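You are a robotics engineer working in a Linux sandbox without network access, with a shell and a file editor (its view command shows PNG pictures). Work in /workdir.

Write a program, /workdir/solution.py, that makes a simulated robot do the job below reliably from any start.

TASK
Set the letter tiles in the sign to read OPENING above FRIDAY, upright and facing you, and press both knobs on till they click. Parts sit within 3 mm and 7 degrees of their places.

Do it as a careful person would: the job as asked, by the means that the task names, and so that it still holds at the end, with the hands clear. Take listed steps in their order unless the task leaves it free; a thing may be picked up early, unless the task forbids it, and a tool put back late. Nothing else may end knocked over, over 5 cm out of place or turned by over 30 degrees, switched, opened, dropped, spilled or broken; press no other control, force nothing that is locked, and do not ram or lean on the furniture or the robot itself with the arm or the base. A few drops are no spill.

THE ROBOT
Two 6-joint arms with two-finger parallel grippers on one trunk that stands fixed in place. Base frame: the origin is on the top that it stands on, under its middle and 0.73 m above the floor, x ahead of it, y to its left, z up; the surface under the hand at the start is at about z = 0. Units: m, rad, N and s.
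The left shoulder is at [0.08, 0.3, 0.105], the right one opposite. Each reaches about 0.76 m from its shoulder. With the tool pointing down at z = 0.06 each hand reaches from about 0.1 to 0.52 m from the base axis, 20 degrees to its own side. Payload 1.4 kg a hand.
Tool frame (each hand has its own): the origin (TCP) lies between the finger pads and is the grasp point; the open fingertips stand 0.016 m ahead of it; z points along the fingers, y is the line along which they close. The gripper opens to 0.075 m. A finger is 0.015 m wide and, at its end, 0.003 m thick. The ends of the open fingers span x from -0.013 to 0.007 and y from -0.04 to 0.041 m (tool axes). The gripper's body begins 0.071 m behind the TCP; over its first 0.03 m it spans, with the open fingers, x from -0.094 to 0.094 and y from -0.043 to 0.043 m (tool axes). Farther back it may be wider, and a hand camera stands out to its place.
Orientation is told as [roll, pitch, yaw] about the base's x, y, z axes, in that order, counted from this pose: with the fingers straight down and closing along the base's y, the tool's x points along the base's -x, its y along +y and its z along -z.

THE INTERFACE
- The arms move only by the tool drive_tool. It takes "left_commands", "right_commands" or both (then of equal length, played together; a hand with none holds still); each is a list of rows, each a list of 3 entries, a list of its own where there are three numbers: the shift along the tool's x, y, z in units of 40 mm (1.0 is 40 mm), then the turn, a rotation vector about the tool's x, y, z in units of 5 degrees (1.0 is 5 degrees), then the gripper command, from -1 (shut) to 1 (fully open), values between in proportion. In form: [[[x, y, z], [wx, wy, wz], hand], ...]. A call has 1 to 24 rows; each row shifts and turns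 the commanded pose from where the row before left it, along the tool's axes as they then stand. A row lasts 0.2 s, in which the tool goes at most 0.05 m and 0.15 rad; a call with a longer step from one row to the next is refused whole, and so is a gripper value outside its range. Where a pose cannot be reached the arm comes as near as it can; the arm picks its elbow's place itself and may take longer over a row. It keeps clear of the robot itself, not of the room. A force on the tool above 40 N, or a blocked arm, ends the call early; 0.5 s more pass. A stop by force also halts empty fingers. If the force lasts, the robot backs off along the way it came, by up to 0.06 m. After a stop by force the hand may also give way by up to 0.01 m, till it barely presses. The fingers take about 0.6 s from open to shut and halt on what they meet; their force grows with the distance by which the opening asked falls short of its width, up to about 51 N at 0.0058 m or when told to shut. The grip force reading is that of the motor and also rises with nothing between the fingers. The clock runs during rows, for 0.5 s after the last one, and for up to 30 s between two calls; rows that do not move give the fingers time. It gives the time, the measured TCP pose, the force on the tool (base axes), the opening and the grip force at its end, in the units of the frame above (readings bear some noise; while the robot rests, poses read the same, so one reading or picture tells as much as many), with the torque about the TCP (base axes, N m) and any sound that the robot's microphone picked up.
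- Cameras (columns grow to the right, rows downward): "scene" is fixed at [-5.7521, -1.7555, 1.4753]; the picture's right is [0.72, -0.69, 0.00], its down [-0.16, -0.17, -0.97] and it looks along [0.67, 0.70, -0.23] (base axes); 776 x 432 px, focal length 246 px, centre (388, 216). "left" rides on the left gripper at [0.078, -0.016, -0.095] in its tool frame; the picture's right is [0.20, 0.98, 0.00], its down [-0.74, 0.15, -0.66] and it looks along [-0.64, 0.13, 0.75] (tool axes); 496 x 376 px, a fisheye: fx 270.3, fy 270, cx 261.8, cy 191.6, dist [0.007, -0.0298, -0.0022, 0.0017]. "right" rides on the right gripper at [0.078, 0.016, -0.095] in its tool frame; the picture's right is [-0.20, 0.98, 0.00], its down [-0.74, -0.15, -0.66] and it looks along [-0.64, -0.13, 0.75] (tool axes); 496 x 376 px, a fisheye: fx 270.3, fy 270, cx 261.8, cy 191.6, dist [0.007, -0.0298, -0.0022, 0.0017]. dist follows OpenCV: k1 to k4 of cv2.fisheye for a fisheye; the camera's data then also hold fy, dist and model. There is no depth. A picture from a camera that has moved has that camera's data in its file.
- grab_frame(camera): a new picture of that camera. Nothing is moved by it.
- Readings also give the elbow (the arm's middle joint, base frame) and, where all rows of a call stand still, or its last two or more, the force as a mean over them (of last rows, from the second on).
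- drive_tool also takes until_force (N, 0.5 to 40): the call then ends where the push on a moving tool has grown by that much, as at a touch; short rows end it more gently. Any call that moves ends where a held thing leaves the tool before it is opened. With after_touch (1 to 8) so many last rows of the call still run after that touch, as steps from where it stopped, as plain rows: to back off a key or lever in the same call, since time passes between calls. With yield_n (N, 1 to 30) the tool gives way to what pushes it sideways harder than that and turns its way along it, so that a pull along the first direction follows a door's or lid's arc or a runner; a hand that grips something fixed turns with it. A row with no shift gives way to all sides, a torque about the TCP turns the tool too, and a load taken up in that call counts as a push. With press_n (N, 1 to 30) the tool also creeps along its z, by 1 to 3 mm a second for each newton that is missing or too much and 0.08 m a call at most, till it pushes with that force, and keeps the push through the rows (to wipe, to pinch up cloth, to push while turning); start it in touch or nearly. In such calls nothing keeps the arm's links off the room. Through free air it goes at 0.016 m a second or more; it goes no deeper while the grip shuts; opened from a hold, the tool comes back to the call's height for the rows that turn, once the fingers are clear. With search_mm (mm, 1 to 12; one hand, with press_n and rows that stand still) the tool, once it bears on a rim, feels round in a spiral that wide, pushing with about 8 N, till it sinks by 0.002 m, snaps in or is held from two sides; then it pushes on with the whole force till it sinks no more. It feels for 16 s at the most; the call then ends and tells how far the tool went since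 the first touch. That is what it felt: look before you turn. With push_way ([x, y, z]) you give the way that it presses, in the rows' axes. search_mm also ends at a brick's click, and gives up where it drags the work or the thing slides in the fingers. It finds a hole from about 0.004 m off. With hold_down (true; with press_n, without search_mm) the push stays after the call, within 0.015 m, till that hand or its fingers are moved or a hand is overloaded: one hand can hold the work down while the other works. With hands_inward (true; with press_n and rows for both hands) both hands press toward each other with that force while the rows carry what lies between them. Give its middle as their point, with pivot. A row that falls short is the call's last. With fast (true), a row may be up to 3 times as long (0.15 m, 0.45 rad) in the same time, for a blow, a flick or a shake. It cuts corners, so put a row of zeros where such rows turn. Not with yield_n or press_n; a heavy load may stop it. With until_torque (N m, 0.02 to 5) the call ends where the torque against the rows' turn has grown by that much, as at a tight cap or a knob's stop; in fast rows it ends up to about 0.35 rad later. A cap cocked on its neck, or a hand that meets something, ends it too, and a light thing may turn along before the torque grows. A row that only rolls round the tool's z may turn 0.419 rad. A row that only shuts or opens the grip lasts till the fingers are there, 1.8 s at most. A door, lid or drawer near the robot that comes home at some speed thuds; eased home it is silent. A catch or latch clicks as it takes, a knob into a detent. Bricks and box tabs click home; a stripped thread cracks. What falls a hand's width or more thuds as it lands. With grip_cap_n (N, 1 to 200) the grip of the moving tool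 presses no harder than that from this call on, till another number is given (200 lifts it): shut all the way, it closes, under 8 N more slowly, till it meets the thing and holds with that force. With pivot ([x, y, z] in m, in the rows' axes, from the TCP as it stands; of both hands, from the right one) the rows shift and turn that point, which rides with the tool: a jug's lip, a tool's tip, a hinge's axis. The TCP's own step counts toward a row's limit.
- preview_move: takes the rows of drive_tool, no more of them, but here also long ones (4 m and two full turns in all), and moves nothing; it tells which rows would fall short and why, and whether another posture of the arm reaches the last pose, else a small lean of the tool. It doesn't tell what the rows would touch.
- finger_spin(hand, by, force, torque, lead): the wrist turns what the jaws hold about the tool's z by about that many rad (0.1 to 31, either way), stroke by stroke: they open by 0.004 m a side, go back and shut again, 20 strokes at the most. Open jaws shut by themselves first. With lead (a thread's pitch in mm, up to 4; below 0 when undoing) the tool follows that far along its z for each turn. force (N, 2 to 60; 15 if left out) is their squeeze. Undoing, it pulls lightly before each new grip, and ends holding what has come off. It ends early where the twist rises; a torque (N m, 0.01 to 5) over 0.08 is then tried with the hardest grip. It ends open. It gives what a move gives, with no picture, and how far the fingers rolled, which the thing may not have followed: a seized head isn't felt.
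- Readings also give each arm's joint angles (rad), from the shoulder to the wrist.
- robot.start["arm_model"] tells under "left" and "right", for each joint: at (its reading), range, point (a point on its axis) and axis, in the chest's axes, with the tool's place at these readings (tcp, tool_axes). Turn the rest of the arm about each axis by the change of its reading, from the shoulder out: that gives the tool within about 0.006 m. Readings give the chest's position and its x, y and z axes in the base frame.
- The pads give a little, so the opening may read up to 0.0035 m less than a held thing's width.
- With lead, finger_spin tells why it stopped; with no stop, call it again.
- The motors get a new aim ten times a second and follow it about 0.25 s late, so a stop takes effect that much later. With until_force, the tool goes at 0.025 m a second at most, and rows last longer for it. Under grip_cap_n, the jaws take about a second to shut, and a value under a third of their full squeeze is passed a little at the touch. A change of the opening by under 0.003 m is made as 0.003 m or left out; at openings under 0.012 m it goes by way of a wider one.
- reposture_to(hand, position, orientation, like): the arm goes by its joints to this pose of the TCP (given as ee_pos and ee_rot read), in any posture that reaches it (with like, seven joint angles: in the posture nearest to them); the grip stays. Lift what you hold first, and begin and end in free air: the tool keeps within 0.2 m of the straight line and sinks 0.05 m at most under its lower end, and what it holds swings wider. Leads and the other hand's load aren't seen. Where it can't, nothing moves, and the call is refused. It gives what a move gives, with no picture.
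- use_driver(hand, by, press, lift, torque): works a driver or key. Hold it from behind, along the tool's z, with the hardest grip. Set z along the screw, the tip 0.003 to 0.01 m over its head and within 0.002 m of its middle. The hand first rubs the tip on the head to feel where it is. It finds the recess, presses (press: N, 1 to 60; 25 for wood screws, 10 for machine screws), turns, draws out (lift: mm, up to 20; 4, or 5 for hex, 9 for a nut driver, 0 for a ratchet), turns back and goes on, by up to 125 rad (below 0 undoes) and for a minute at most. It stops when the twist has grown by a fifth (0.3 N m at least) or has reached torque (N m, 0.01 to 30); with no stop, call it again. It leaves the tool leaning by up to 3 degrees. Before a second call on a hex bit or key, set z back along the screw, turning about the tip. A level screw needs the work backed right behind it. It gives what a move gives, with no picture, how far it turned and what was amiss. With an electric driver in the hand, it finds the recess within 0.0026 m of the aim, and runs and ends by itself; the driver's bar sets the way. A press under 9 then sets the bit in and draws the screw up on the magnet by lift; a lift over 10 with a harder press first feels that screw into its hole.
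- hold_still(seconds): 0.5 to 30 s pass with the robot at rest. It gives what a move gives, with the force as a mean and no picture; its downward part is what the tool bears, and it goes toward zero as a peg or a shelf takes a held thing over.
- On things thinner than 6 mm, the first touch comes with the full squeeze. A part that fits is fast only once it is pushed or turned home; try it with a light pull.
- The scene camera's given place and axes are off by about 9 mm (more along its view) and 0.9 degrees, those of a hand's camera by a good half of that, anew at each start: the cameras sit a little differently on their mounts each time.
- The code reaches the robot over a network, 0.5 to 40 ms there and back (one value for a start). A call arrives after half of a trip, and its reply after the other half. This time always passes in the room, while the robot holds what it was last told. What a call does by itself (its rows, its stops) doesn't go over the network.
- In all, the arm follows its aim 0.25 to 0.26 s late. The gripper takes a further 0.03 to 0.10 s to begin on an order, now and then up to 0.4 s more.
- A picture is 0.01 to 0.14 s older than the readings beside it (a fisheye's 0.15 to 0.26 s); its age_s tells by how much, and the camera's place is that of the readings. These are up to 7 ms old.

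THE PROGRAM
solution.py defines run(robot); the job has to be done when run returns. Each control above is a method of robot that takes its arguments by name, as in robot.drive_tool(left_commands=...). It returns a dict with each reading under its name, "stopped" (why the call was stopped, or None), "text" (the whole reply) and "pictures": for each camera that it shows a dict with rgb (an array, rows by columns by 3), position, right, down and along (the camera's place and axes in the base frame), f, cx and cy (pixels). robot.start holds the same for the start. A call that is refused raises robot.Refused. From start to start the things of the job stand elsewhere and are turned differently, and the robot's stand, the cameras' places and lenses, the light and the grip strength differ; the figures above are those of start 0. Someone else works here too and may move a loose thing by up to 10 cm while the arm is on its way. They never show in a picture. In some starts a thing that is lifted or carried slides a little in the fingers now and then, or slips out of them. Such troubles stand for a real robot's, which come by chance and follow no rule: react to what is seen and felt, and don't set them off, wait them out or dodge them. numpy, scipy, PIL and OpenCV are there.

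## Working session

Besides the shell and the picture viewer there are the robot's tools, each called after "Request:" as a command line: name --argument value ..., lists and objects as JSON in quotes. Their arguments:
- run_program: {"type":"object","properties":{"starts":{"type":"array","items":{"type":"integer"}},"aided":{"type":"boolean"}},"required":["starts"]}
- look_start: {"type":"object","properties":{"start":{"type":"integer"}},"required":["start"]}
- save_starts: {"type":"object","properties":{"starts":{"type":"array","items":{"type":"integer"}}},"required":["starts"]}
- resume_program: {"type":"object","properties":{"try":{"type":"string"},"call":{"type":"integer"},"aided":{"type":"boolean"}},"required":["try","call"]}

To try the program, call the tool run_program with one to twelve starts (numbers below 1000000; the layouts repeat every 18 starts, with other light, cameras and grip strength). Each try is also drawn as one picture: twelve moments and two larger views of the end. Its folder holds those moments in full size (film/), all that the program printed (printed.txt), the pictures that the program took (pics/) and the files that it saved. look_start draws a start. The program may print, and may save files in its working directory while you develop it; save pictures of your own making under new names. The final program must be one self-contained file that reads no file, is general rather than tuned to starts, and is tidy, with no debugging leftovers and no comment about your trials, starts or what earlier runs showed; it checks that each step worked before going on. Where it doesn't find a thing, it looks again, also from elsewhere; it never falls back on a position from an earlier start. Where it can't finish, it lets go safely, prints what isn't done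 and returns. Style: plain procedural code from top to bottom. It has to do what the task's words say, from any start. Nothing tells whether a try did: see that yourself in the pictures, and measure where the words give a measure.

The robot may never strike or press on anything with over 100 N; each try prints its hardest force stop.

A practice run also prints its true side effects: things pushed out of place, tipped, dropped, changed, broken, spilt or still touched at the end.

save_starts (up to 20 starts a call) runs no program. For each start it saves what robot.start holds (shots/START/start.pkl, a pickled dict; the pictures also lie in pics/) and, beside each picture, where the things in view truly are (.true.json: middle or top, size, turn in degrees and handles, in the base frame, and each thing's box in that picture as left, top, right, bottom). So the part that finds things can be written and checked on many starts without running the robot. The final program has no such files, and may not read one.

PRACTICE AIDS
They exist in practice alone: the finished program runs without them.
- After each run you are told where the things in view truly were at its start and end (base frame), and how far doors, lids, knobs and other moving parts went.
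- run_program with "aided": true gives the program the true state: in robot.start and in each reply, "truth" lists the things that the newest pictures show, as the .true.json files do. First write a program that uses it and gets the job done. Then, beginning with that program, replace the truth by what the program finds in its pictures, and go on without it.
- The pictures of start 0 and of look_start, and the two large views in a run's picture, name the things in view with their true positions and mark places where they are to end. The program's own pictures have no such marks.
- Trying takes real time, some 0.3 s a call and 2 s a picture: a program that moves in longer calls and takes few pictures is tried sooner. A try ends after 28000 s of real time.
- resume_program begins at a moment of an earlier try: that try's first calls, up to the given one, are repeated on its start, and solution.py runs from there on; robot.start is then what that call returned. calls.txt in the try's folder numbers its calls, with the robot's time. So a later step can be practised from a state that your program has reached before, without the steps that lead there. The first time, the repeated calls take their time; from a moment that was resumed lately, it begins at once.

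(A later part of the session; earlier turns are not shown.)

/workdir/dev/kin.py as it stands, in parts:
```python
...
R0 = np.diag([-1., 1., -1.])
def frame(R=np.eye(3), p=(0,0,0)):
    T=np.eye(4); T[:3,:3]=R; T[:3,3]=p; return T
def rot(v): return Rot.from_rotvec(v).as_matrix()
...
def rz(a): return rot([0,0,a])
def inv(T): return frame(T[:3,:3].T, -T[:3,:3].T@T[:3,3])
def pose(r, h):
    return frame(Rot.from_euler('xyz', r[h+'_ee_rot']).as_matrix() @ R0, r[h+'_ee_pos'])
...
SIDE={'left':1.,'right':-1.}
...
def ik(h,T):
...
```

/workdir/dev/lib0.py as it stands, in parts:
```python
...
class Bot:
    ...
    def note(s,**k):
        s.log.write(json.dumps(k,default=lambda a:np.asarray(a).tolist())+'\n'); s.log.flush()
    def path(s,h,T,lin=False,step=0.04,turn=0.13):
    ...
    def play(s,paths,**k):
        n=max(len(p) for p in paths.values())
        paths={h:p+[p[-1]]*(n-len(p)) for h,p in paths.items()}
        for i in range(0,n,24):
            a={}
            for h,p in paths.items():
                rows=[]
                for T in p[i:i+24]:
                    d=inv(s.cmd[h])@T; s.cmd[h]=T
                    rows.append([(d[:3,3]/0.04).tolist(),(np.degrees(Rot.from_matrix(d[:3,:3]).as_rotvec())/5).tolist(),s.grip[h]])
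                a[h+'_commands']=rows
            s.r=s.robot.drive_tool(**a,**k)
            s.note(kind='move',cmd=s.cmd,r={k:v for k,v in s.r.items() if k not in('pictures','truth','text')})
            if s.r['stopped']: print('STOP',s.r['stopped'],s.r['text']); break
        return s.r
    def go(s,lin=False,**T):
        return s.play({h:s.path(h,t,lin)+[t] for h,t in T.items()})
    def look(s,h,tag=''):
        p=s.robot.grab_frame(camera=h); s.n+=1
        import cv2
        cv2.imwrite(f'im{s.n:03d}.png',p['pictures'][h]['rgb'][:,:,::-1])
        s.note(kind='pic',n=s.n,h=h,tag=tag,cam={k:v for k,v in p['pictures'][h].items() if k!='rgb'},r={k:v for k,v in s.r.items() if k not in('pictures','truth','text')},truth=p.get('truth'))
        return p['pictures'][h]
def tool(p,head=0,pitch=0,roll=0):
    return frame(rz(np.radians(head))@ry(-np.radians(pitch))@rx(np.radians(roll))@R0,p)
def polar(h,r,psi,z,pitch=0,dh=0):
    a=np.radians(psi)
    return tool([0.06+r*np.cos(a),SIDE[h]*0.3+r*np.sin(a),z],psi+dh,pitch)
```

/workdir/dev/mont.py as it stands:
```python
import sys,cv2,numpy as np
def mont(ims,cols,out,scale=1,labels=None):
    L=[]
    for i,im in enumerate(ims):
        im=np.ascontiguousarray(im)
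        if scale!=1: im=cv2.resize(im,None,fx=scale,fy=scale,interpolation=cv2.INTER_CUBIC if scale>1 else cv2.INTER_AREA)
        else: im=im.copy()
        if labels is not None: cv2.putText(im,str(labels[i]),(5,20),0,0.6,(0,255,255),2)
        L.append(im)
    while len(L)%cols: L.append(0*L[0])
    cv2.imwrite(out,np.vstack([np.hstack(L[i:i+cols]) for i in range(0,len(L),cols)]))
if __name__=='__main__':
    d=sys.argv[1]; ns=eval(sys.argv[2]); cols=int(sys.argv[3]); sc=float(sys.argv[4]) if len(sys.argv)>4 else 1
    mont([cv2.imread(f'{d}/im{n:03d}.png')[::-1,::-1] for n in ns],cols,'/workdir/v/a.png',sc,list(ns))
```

```bash
cd /workdir && python3 - <<'EOF'
s=open('dev/lib0.py').read()
s=s.replace("""            if s.r['stopped']: print('STOP',s.r['stopped'],s.r['text']); break
""","""            if s.r['stopped'] or any('out of reach' in k for k in s.r):
                print('STOP',s.r['stopped'],[v for k,v in s.r.items() if 'out of reach' in k])
                for h in paths: s.cmd[h]=pose(s.r,h)
                break
""")
s=s.replace("""    def look(s""","""    def sync(s,h):
        T=s.cmd[h]
        s.r=s.robot.reposture_to(hand=h,position=T[:3,3].tolist(),orientation=Rot.from_matrix(T[:3,:3]@R0).as_euler('xyz').tolist(),like=np.insert(ik(h,T),2,0).tolist())
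        s.note(kind='move',sync=1,cmd=s.cmd,r={k:v for k,v in s.r.items() if k not in('pictures','truth','text')})
    def look(s""")
open('dev/lib0.py','w').write(s)
EOF
cat > solution.py <<'EOF'
import sys; sys.path.insert(0,'/workdir/dev')
from lib0 import *
def run(robot):
    b=Bot(robot)
    up={h:tool(b.cmd[h][:3,3]+[0,0,0.035],0,10) for h in SIDE}
    b.go(lin=True,**up)
    b.go(left=polar('left',0.25,0,0.23,20),right=polar('right',0.25,0,0.23,20))
    t=b.r['clock']; b.sync('right'); print('sync',b.r['clock']-t,b.r['text'])
    V=[tool([0.27,-0.22,0.2],0,15),tool([0.30,-0.12,0.17],10,10),tool([0.33,-0.2,0.14],0,0),tool([0.33,-0.28,0.14],0,0),tool([0.28,-0.25,0.13],0,15),
       tool([0.25,-0.15,0.12],0,25),tool([0.28,-0.25,0.14],30,10),
       tool([0.3,-0.25,0.15],90,0),tool([0.33,-0.27,0.13],90,0),tool([0.33,-0.2,0.13],90,0),tool([0.28,-0.2,0.13],90,0),tool([0.33,-0.1,0.13],90,0),tool([0.28,-0.1,0.11],90,0),tool([0.33,0.0,0.13],90,20),tool([0.28,0.0,0.11],90,20),
       tool([0.35,-0.2,0.15],120,10),tool([0.3,-0.1,0.15],60,10),tool([0.23,0.0,0.08],60,10),tool([0.21,0.0,0.05],15,0),tool([0.21,0.0,0.05],105,0),tool([0.19,-0.02,0.04],45,45),tool([0.22,-0.1,0.17],45,10),
       tool([0.33,-0.48,0.17],5,15),tool([0.36,-0.48,0.14],5,10),tool([0.36,-0.5,0.14],-85,0),tool([0.42,-0.46,0.135],-85,10),tool([0.36,-0.45,0.15],-40,10)]
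    for T in V:
        b.go(right=T); b.look('right','view')
    b.go(right=polar('right',0.25,0,0.22,17))
    for g in (0.6,0.2,-0.2,-0.5,-0.75,-1,1):
        b.grip={h:g for h in SIDE}; b.go(**b.cmd); b.look('right','grip'); b.look('left','grip')
    V=[tool([0.26,0.22,0.17],36,10),tool([0.31,0.27,0.14],36,10),tool([0.33,0.30,0.15],-54,0),tool([0.38,0.33,0.14],-54,10),tool([0.3,0.15,0.16],-54,10),tool([0.32,0.09,0.14],-45,10),tool([0.32,0.05,0.14],-90,10),tool([0.28,0.0,0.14],-90,10),tool([0.27,0.08,0.13],0,20),tool([0.25,0.05,0.15],-20,10)]
    for T in V:
        b.go(left=T); b.look('left','view')
EOF
```

```text
(no output)
```

Request:
run_program --starts '[22]' --aided true

```text
start 22: the program ran to its end; ended at 82 s after 99 calls; force stops 0; side effects: none; picture: runs/006_start22/film.png
truly, at the start (base frame, m): letter d tile middle [0.349, 0.382, 0.073], turned -54.0 degrees; letter n tile middle [0.38, 0.338, 0.073], turned -54.0 degrees; letter a tile middle [0.412, 0.294, 0.073], turned -54.0 degrees; letter i tile middle [0.439, 0.248, 0.073], turned -54.0 degrees; letter r tile middle [0.292, 0.341, 0.045], turned -54.0 degrees; letter g tile middle [0.324, 0.297, 0.045], turned -54.0 degrees; letter o tile middle [0.355, 0.253, 0.045], turned -54.0 degrees; letter y tile middle [0.436, -0.403, 0.073], turned -85.0 degrees; letter p tile middle [0.44, -0.457, 0.073], turned -85.0 degrees; letter i tile middle [0.449, -0.564, 0.073], turned -85.0 degrees; letter e tile middle [0.37, -0.463, 0.045], turned -85.0 degrees; letter f tile middle [0.375, -0.516, 0.045], turned -85.0 degrees; letter n tile middle [0.379, -0.57, 0.045], turned -85.0 degrees; sign knob middle [0.212, 0.0, 0.012], turned -75.0 degrees; sign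 knob middle [0.298, -0.262, 0.024], turned -33.0 degrees; tile holder middle [0.368, 0.295, 0.026], turned -54.0 degrees
truly, at the end (base frame, m): letter d tile middle [0.349, 0.382, 0.073], turned -54.0 degrees; letter n tile middle [0.38, 0.338, 0.073], turned -54.0 degrees; letter a tile middle [0.412, 0.294, 0.073], turned -54.0 degrees; letter i tile middle [0.439, 0.248, 0.073], turned -54.0 degrees; letter r tile middle [0.292, 0.341, 0.045], turned -54.0 degrees; letter g tile middle [0.324, 0.297, 0.045], turned -54.0 degrees; letter o tile middle [0.355, 0.253, 0.045], turned -54.0 degrees; letter y tile middle [0.436, -0.403, 0.073], turned -85.0 degrees; letter p tile middle [0.44, -0.457, 0.073], turned -85.0 degrees; letter i tile middle [0.449, -0.564, 0.073], turned -85.0 degrees; letter e tile middle [0.37, -0.463, 0.045], turned -85.0 degrees; letter f tile middle [0.375, -0.516, 0.045], turned -85.0 degrees; letter n tile middle [0.379, -0.57, 0.045], turned -85.0 degrees; sign knob middle [0.212, 0.0, 0.012], turned -75.0 degrees; sign knob middle [0.298, -0.262, 0.024], turned -33.0 degrees; letter s tile middle [0.445, -0.511, 0.073], turned -85.0 degrees
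sync 0.6999999999999997 clock: 3.8
left_ee_pos: [0.3178, 0.299, 0.233]
left_ee_rot: [-0.007, -0.365, 0.002]
left_wrist_force: [1.2, -0.9, 1.0]
left_wrist_torque: [-0.04, -0.02, -0.01]
left_opening: 0.075
left_gripper_force: 0.1
left_joint angles: [0.0, -0.134, 0.0, 1.511, 1.4, 1.564, 0.002]
left_elbow: [0.0439, 0.2998, 0.3668]
right_ee_pos: [0.3129, -0.2998, 0.2235]
right_ee_rot: [0.005, -0.332, 0.007]
right_wrist_force: [-0.3, 0.2, -0.1]
right_wrist_torque: [0.0, -0.08, 0.0]
right_opening: 0.075
right_gripper_force: 0.1
right_joint angles: [-0.003, -0.138, 0.0, 1.546, 1.4, 1.562, -0.009]
right_elbow: [0.0441, -0.3, 0.3669]
chest position: [0.0001, -0.0, 0.1051]
chest axes: [[1.0, 0.0, 0.0], [0.0, 1.0, 0.0], [0.0, 0.0, 1.0]]
head pan, tilt: [-0.213, 0.956]
```

```bash
cd /workdir; python3 dev/mont.py runs/006_start22 "[2,4,5,8,9,10,12,13,15,19,20,21]" 4; cp v/a.png v/b.png; python3 dev/mont.py runs/006_start22 "[23,24,25,26,42,43,44,45,46,47,48,50]" 4
```

```text
(no output)
```

View /workdir/v/b.png

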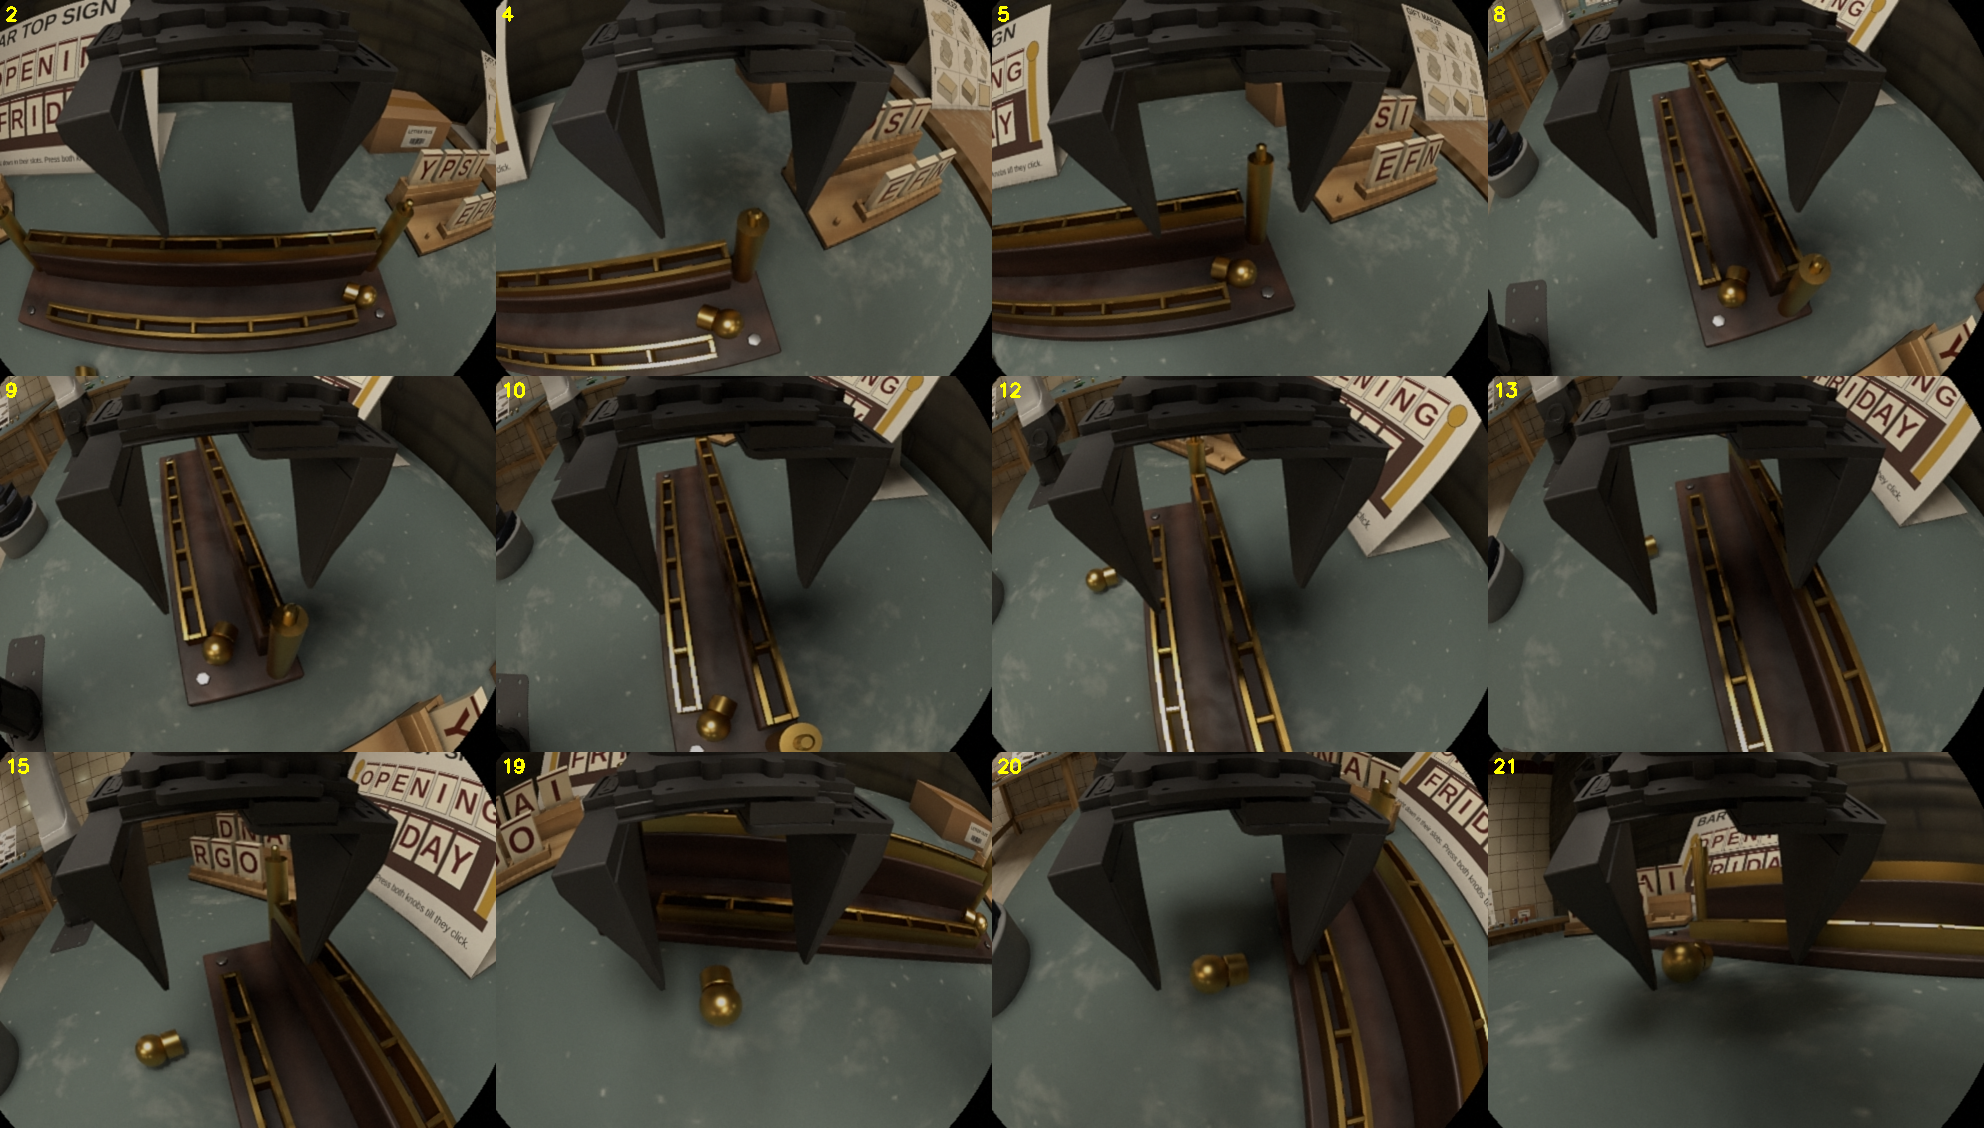

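View /workdir/v/a.png

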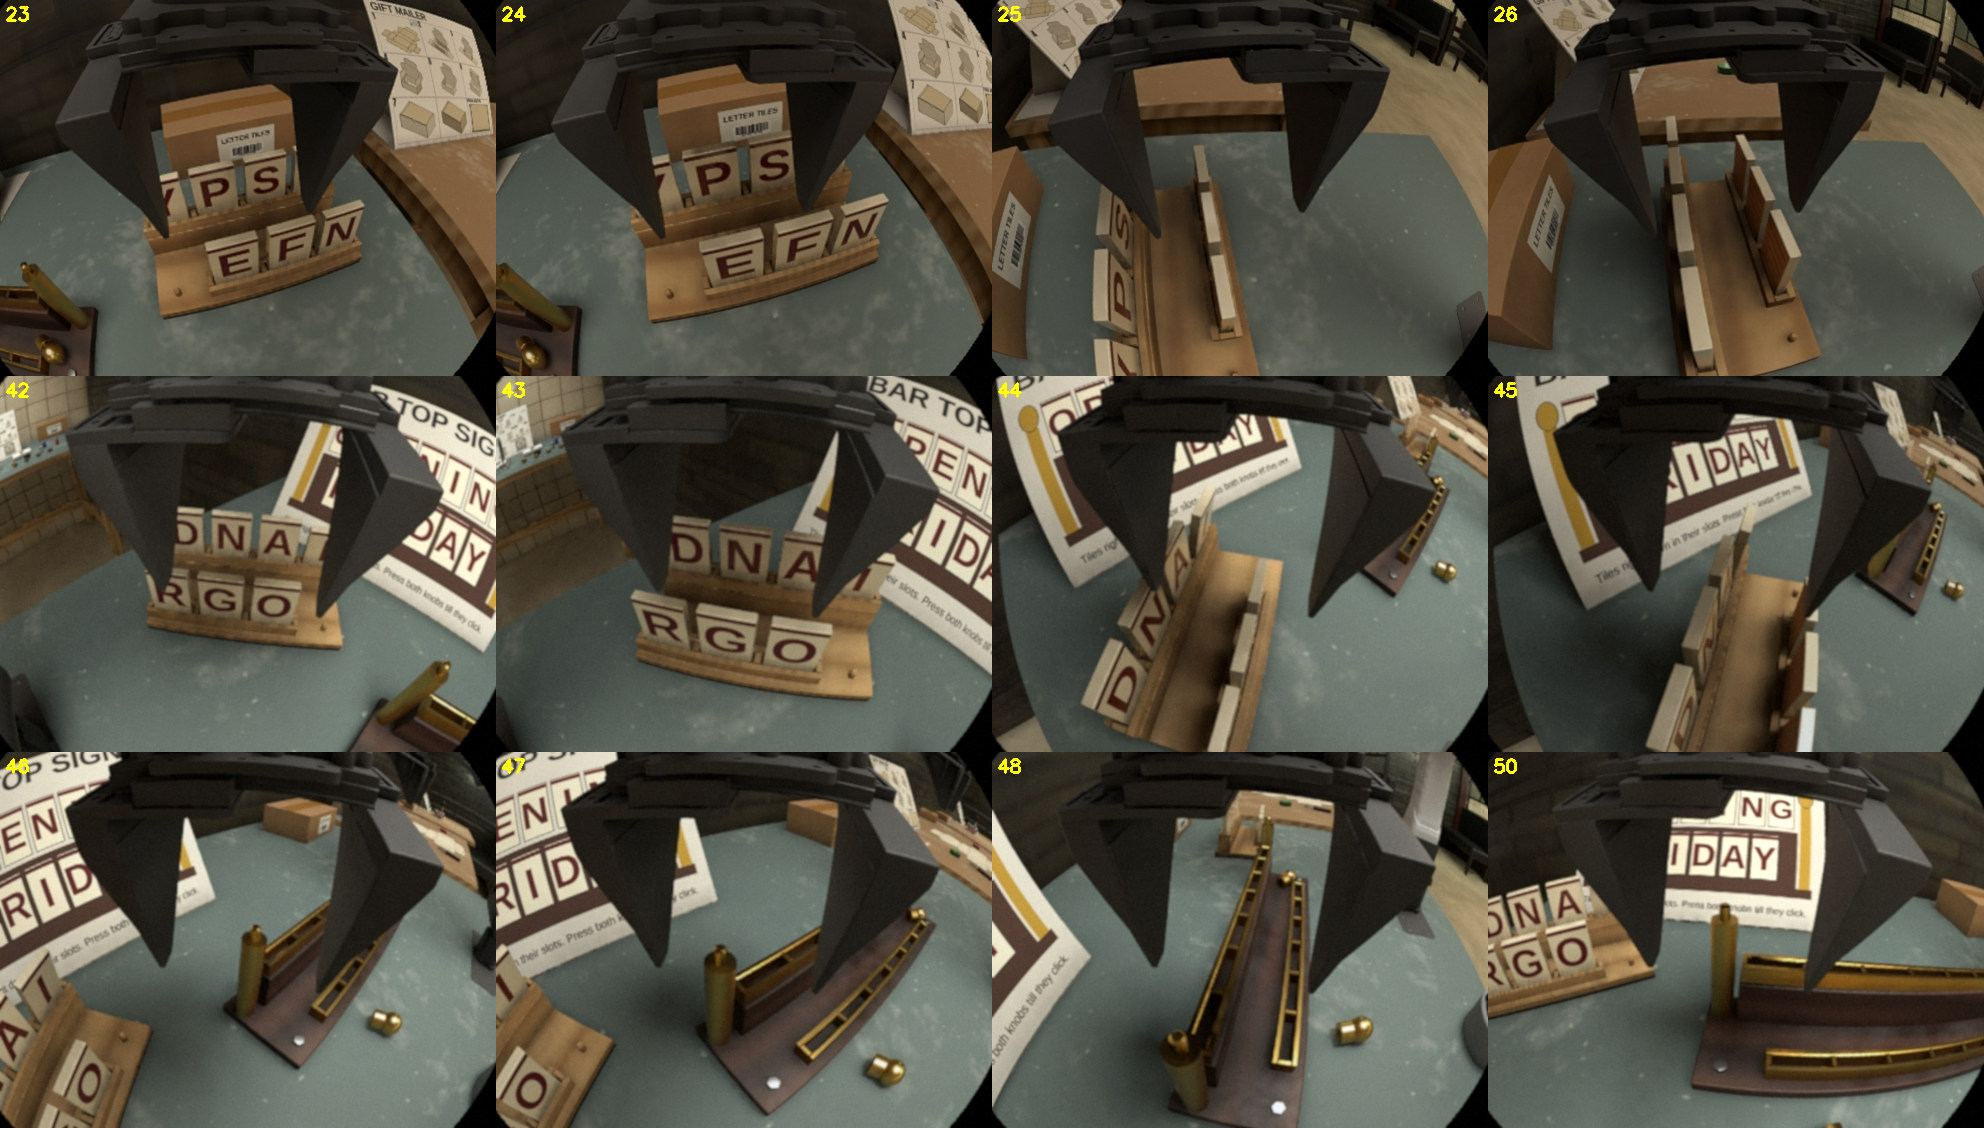

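```bash
cd /workdir && python3 - <<'EOF'
import sys,glob,os; sys.path.insert(0,'dev')
from lib0 import *
np.set_printoptions(suppress=True,precision=3,linewidth=200)
for s in sorted(int(x) for x in os.listdir('shots') if os.path.exists(f'shots/{x}/start.pkl')):
    d=pickle.load(open(f'shots/{s}/start.pkl','rb')); o=[s]
    for h in SIDE:
        p=d['pictures'][h]; C=frame(np.array([p['right'],p['down'],p['along']]).T,p['position']); X=inv(pose(d,h))@C
        o+=[X[:3,3],X[:3,2],p['f'],p['rgb'].shape[:2],d[h+'_ee_pos'][:2]]
    print(*o)
EOF
python3 - <<'EOF'
import cv2,numpy as np
def crop(n,x0,y0,w,h,s):
    im=cv2.imread(f'/workdir/runs/006_start22/im{n:03d}.png')[::-1,::-1][y0:y0+h,x0:x0+w]
    im=(255*(im/255.)**0.65).astype(np.uint8)
    return cv2.resize(im,None,fx=s,fy=s,interpolation=cv2.INTER_CUBIC)
a=[crop(10,160,236,180,140,4),crop(4,150,200,180,140,4),crop(5,150,130,180,140,4),crop(20,150,150,180,140,4),crop(26,170,200,180,140,4),crop(9,160,200,180,140,4)]
cv2.imwrite('/workdir/v/a.png',np.vstack([np.hstack(a[:3]),np.hstack(a[3:])]))
EOF
```

```text
0 [ 0.079 -0.017 -0.094] [-0.642  0.133  0.755] 270.3 (376, 496) [0.3983, 0.2936] [ 0.077  0.016 -0.095] [-0.643 -0.132  0.755] 270.3 (376, 496) [0.3981, -0.2937]
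1 [ 0.079 -0.016 -0.095] [-0.642  0.133  0.755] 270.3 (376, 496) [0.3977, 0.2945] [ 0.078  0.015 -0.096] [-0.643 -0.132  0.754] 270.3 (376, 496) [0.3979, -0.2945]
2 [ 0.079 -0.016 -0.094] [-0.644  0.133  0.753] 270.3 (376, 496) [0.3982, 0.2943] [ 0.078  0.015 -0.096] [-0.643 -0.134  0.754] 270.3 (376, 496) [0.2042, -0.5164]
3 [ 0.077 -0.015 -0.094] [-0.644  0.133  0.754] 270.3 (376, 496) [0.3978, 0.2945] [ 0.079  0.017 -0.096] [-0.644 -0.134  0.753] 270.3 (376, 496) [0.2079, -0.5153]
4 [ 0.078 -0.016 -0.095] [-0.642  0.132  0.755] 270.3 (376, 496) [0.3995, 0.2938] [ 0.078  0.016 -0.095] [-0.643 -0.135  0.754] 270.3 (376, 496) [0.2348, -0.4969]
5 [ 0.079 -0.017 -0.094] [-0.642  0.135  0.754] 270.3 (376, 496) [0.3053, 0.2952] [ 0.077  0.015 -0.096] [-0.642 -0.133  0.756] 270.3 (376, 496) [0.208, -0.5156]
6 [ 0.078 -0.017 -0.095] [-0.643  0.134  0.754] 270.3 (376, 496) [0.3985, 0.2946] [ 0.077  0.016 -0.095] [-0.645 -0.132  0.753] 270.3 (376, 496) [0.3977, -0.2944]
7 [ 0.077 -0.016 -0.095] [-0.643  0.133  0.754] 270.3 (376, 496) [0.399, 0.2938] [ 0.078  0.017 -0.096] [-0.642 -0.134  0.755] 270.3 (376, 496) [0.3981, -0.2944]
8 [ 0.077 -0.016 -0.094] [-0.644  0.133  0.754] 270.3 (376, 496) [0.3968, 0.2944] [ 0.078  0.017 -0.096] [-0.644 -0.134  0.754] 270.3 (376, 496) [0.3979, -0.2941]
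9 [ 0.077 -0.016 -0.095] [-0.643  0.132  0.754] 270.3 (376, 496) [0.3947, 0.294] [ 0.078  0.017 -0.095] [-0.643 -0.134  0.754] 270.3 (376, 496) [0.3978, -0.294]
10 [ 0.077 -0.018 -0.094] [-0.644  0.135  0.753] 270.3 (376, 496) [0.3969, 0.2937] [ 0.077  0.017 -0.096] [-0.644 -0.132  0.754] 270.3 (376, 496) [0.3981, -0.2943]
11 [ 0.077 -0.015 -0.094] [-0.643  0.134  0.754] 270.3 (376, 496) [0.398, 0.2942] [ 0.079  0.017 -0.096] [-0.644 -0.133  0.754] 270.3 (376, 496) [0.2421, -0.4915]
12 [ 0.077 -0.016 -0.095] [-0.642  0.135  0.754] 270.3 (376, 496) [0.3975, 0.2933] [ 0.078  0.017 -0.095] [-0.643 -0.132  0.754] 270.3 (376, 496) [0.398, -0.2938]
13 [ 0.079 -0.017 -0.094] [-0.642  0.135  0.755] 270.3 (376, 496) [0.3978, 0.2952] [ 0.077  0.016 -0.096] [-0.643 -0.131  0.755] 270.3 (376, 496) [0.1751, -0.5372]
14 [ 0.078 -0.017 -0.094] [-0.645  0.132  0.753] 270.3 (376, 496) [0.3979, 0.2946] [ 0.077  0.016 -0.096] [-0.644 -0.135  0.753] 270.3 (376, 496) [0.398, -0.2939]
15 [ 0.077 -0.017 -0.095] [-0.644  0.133  0.753] 270.3 (376, 496) [0.3981, 0.2942] [ 0.077  0.017 -0.096] [-0.643 -0.133  0.754] 270.3 (376, 496) [0.398, -0.2944]
16 [ 0.079 -0.015 -0.095] [-0.644  0.134  0.753] 270.3 (376, 496) [0.3978, 0.2947] [ 0.078  0.015 -0.095] [-0.645 -0.132  0.753] 270.3 (376, 496) [0.3984, -0.2952]
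18 [ 0.077 -0.016 -0.095] [-0.643  0.135  0.754] 270.3 (376, 496) [0.398, 0.2937] [ 0.078  0.016 -0.096] [-0.643 -0.132  0.755] 270.3 (376, 496) [0.3982, -0.2934]
19 [ 0.077 -0.017 -0.094] [-0.645  0.132  0.753] 270.3 (376, 496) [0.3976, 0.2944] [ 0.077  0.017 -0.096] [-0.644 -0.134  0.753] 270.3 (376, 496) [0.3978, -0.2947]
20 [ 0.077 -0.015 -0.095] [-0.644  0.133  0.753] 270.3 (376, 496) [0.3978, 0.2945] [ 0.078  0.016 -0.096] [-0.645 -0.133  0.753] 270.3 (376, 496) [0.2041, -0.5164]
22 [ 0.078 -0.017 -0.094] [-0.644  0.133  0.754] 270.3 (376, 496) [0.3985, 0.294] [ 0.077  0.016 -0.096] [-0.643 -0.133  0.755] 270.3 (376, 496) [0.2347, -0.497]
24 [ 0.079 -0.017 -0.094] [-0.643  0.134  0.754] 270.3 (376, 496) [0.398, 0.2946] [ 0.077  0.015 -0.096] [-0.644 -0.131  0.753] 270.3 (376, 496) [0.3974, -0.2942]
35 [ 0.078 -0.015 -0.094] [-0.642  0.135  0.755] 270.3 (376, 496) [0.241, 0.4922] [ 0.079  0.016 -0.096] [-0.642 -0.13   0.755] 270.3 (376, 496) [0.3975, -0.2948]
100 [ 0.079 -0.016 -0.095] [-0.644  0.133  0.753] 270.3 (376, 496) [0.3967, 0.2937] [ 0.078  0.015 -0.096] [-0.643 -0.134  0.754] 270.3 (376, 496) [0.3983, -0.294]
```

View /workdir/v/a.png

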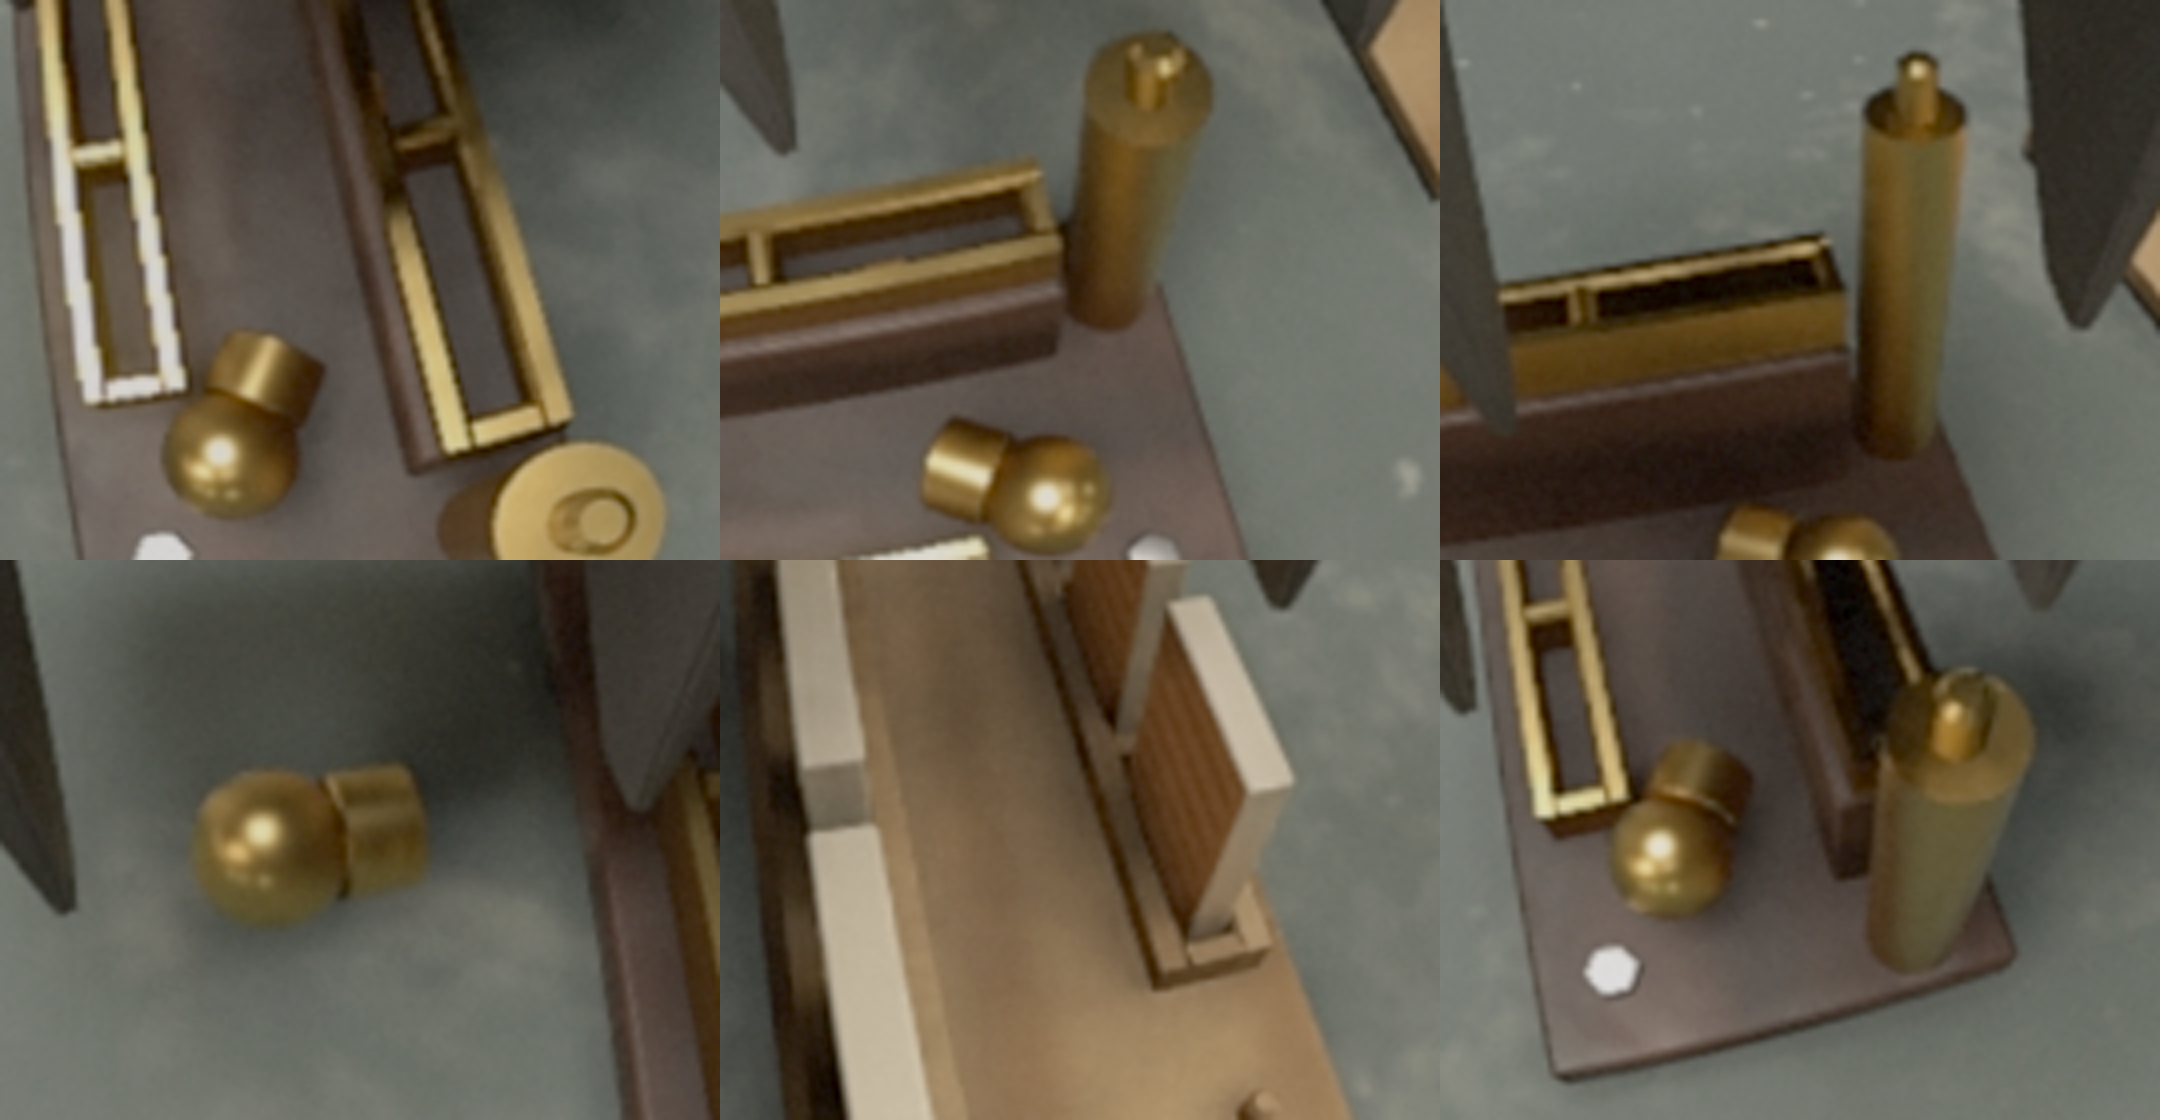

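```bash
cd /workdir && cat > dev/vis0.py <<'EOF'
import sys,json,cv2; sys.path.insert(0,'/workdir/dev')
from lib0 import *
np.set_printoptions(suppress=True,precision=4,linewidth=200)
FX,FY,CX,CY=270.3,270.0,495-261.8,375-191.6
KD=[0.007,-0.0298,-0.0022,0.0017]
def proj(P):
    r=np.hypot(P[...,0],P[...,1])+1e-12; t=np.arctan2(r,P[...,2]); t2=t*t
    s=t*(1+t2*(KD[0]+t2*(KD[1]+t2*(KD[2]+t2*KD[3]))))/r
    return np.stack([CX+FX*s*P[...,0],CY+FY*s*P[...,1]],-1)
def unproj(uv):
    x=(uv[...,0]-CX)/FX;y=(uv[...,1]-CY)/FY; r=np.hypot(x,y)+1e-12; t=r.copy()
    for _ in range(12):
        t2=t*t; t=r/(1+t2*(KD[0]+t2*(KD[1]+t2*(KD[2]+t2*KD[3]))))
    return np.stack([x/r*np.sin(t),y/r*np.sin(t),np.cos(t)],-1)
def app(T,P): return P@T[:3,:3].T+T[:3,3]
def exp6(v): return frame(rot(v[:3]),v[3:6])
def log6(T): return np.r_[Rot.from_matrix(T[:3,:3]).as_rotvec(),T[:3,3]]
def load(run):
    P={}
    for l in open(f'/workdir/runs/{run}/log.jsonl'):
        d=json.loads(l)
        if d['kind']=='move': last=d
        if d['kind']!='pic': continue
        c=d['cam']; R=np.array([-np.array(c['right']),-np.array(c['down']),c['along']]).T
        d['C']=frame(Rot.from_matrix(R).as_matrix(),c['position']); d['im']=cv2.imread(f'/workdir/runs/{run}/im{d["n"]:03d}.png')[::-1,::-1].copy()
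        d['cmd']=np.array(last['cmd'][d['h']])
        P[d['n']]=d
    return P
EOF
cat > dev/ba0.py <<'EOF'
from vis0 import *
from scipy.optimize import least_squares
P=load('006_start22')
names='D L xb xf w lb lf hr hw yp hp hg rw pitch'.split()
x0=np.array([.1,.4,.03,-.025,.018,.35,.3,.045,.012,.187,.09,.012,.026,.05])
def pts(x):
    D,L,xb,xf,w,lb,lf,hr,hw,yp,hp,hg,rw,pitch=x
    return dict(bFL=(-D/2,L/2,.012),bFR=(-D/2,-L/2,.012),bBR=(D/2,-L/2,.012),gL=(xb,yp,hp+hg),gR=(xb,-yp,hp+hg),pR=(xb,-yp,hp),p0=(xb,-yp,.012),
     fFL=(xf-w/2,lf/2,.012+hw),fFR=(xf-w/2,-lf/2,.012+hw),fBR=(xf+w/2,-lf/2,.012+hw),kFL=(xb-w/2,lb/2,hr+hw),kFR=(xb-w/2,-lb/2,hr+hw),kBR=(xb+w/2,-lb/2,hr+hw),
     rT=(xb-rw/2,-lb/2,hr),r0=(xb-rw/2,-lb/2,.012),fd=(xf,-2*pitch,.012+hw),kd=(xb,-2.5*pitch,hr+hw))
O={2:dict(bFL=(20,322),bFR=(396,324),gL=(4,207),gR=(409,202),fFL=(49,315),fFR=(357,319),kFL=(29,238),kFR=(378,238)),
4:dict(bBR=(260,271.8),kFR=(235,259.3),kBR=(229.5,240),gR=(259.3,212),pR=(257,222.5),bFR=(284,351),fFR=(221,357),fBR=(216.3,335.5),rT=(235.5,271),r0=(234,288)),
5:dict(kFR=(250.8,202.5),kBR=(247,189.3),rT=(252,218),r0=(252.5,250),gR=(269.3,143.8),pR=(268.8,158.8),p0=(263.8,240),bFR=(302,304),fFR=(237,294)),
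9:dict(bFR=(189.5,328),bBR=(303.8,298.8),fFR=(185,265),fBR=(207.5,261.8),gR=(290.5,231.3),pR=(289.3,243.8),r0=(260,279.3),bFL=(160,84),fFL=(165,86)),
10:dict(fFR=(181.3,337.3),fBR=(206.3,333.5),fd=(184.5,274.8),kFR=(270.8,349.3),kBR=(302.5,341),kd=(267,269.3),gR=(310.8,366),pR=(305,366.5),bFL=(160,101))}
ns=list(O)
def f(v):
    p=pts(v[:14]); S=frame(rz(v[16]),[v[14],v[15],0]); m=v[17:20]; r=[m/0.01]
    for i,n in enumerate(ns):
        e=v[20+6*i:26+6*i]; C=P[n]['C']@frame(p=m)@exp6(e)
        r+=[(proj(app(inv(C)@S,np.array([p[k] for k in O[n]])))-np.array(list(O[n].values()))).ravel(),e[:3]/0.05,e[3:]/0.006]
    return np.concatenate(r)
s=least_squares(f,np.r_[x0,0.3,-0.1,0,np.zeros(3+6*len(ns))],loss='soft_l1',x_scale='jac')
print(dict(zip(names,s.x[:14].round(4).tolist())),s.x[14:20]); print(np.degrees(s.x[20:].reshape(-1,6)[:,:3]),s.x[20:].reshape(-1,6)[:,3:]); print(s.fun.round(1))
EOF
cd dev && python3 ba0.py
```

```text
{'D': 0.0916, 'L': 0.3937, 'xb': 0.0312, 'xf': -0.0268, 'w': 0.0176, 'lb': 0.341, 'lf': 0.2939, 'hr': 0.0533, 'hw': 0.0163, 'yp': 0.1857, 'hp': 0.1012, 'hg': 0.012, 'rw': 0.0202, 'pitch': 0.0482} [ 0.309  -0.1071  0.0038  0.0038  0.0008 -0.006 ]
[[-0.6606  2.1406 -1.1147]
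 [-0.0927  0.0295 -0.0559]
 [ 0.6938 -0.2732 -1.3261]
 [-1.3265 -2.6932  4.1443]
 [-1.225  -1.5307  1.699 ]] [[ 0.0032 -0.0031  0.0013]
 [-0.0062 -0.0032 -0.0009]
 [ 0.0022  0.0088 -0.0039]
 [ 0.0007 -0.0009  0.0048]
 [-0.      0.0018 -0.003 ]]
[  0.4   0.1  -0.6   1.3  -1.8  -0.5  -0.3  -0.7  -2.   -2.9  -0.7  -0.4   0.4   1.7   0.1   0.2   4.6   0.6   3.7  -0.2   0.7  -0.4   0.5  -0.5   0.2  -3.6 -12.9   0.4   2.1   0.5  -0.1  -0.5  -0.6
   0.1   0.    0.7   2.8  -0.2  -1.7  -0.3  -1.5  -0.1   0.9   0.6   1.3  -0.    0.   -0.   -1.   -0.5  -0.1   0.9  -1.3  -0.   -0.8  -0.1  -0.6  -1.1  -0.   -0.2   1.4  -0.3   0.3   0.5  -0.3  -0.1
   0.2   0.4   2.1   0.2  -0.1  -0.5   0.4   1.5  -0.7  -0.1   1.2  -1.9   0.5   0.9  -1.1  -0.5  -2.9   0.3   0.6  -0.3  -0.5   2.7   0.    0.2  -0.3  -0.6   1.1  -0.5  -0.9   1.4   0.1  -0.1   0.8
   0.4   0.2  -1.1   0.7   0.    0.2   1.5  -0.8  -0.6  -0.6  -0.9   0.    0.1   0.    0.1   0.3   0.6  -0.4  -0.4  -0.5   0.6  -0.    0.3  -0.5]
```

```bash
cd /workdir/dev && cat > feat0.py <<'EOF'
from vis0 import *
from mont import mont
A=load('006_start22');B=load('005_start4')
ims=[A[10]['im'],A[26]['im'],A[46]['im'],B[14]['im'],cv2.imread('../shots/1/pics/000_left.png')[::-1,::-1]]
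rows=[[],[],[]]
for im in ims:
    f=np.log(cv2.GaussianBlur(im.astype(np.float32),(0,0),0.7)+6)
    a=f[...,2]-f[...,1]; b=f[...,1]-f[...,0]; l=f[...,1]
    m=(a<np.percentile(a[190:],40)); m[:190]=0; m&=l>3.6
    a0,b0,l0=np.median(a[m]),np.median(b[m]),np.median(l[m]); print(a0,b0,np.exp(l0))
    rows[0].append(cv2.applyColorMap(np.clip((a-a0+0.1)/0.8*255,0,255).astype(np.uint8),cv2.COLORMAP_TURBO))
    rows[1].append(cv2.applyColorMap(np.clip((b-b0+0.2)/1.4*255,0,255).astype(np.uint8),cv2.COLORMAP_TURBO))
    rows[2].append(cv2.applyColorMap(np.clip((l-l0+2)/3*255,0,255).astype(np.uint8),cv2.COLORMAP_TURBO))
mont(sum(rows,[]),5,'../v/a.png',0.8)
EOF
python3 feat0.py
```

```text
-0.07059574 0.10114527 89.19489
-0.052333117 0.109892845 80.83062
-0.09873724 0.074837685 135.43658
-0.042351723 0.112704754 110.34432
-0.05443716 0.09947753 115.79149
```

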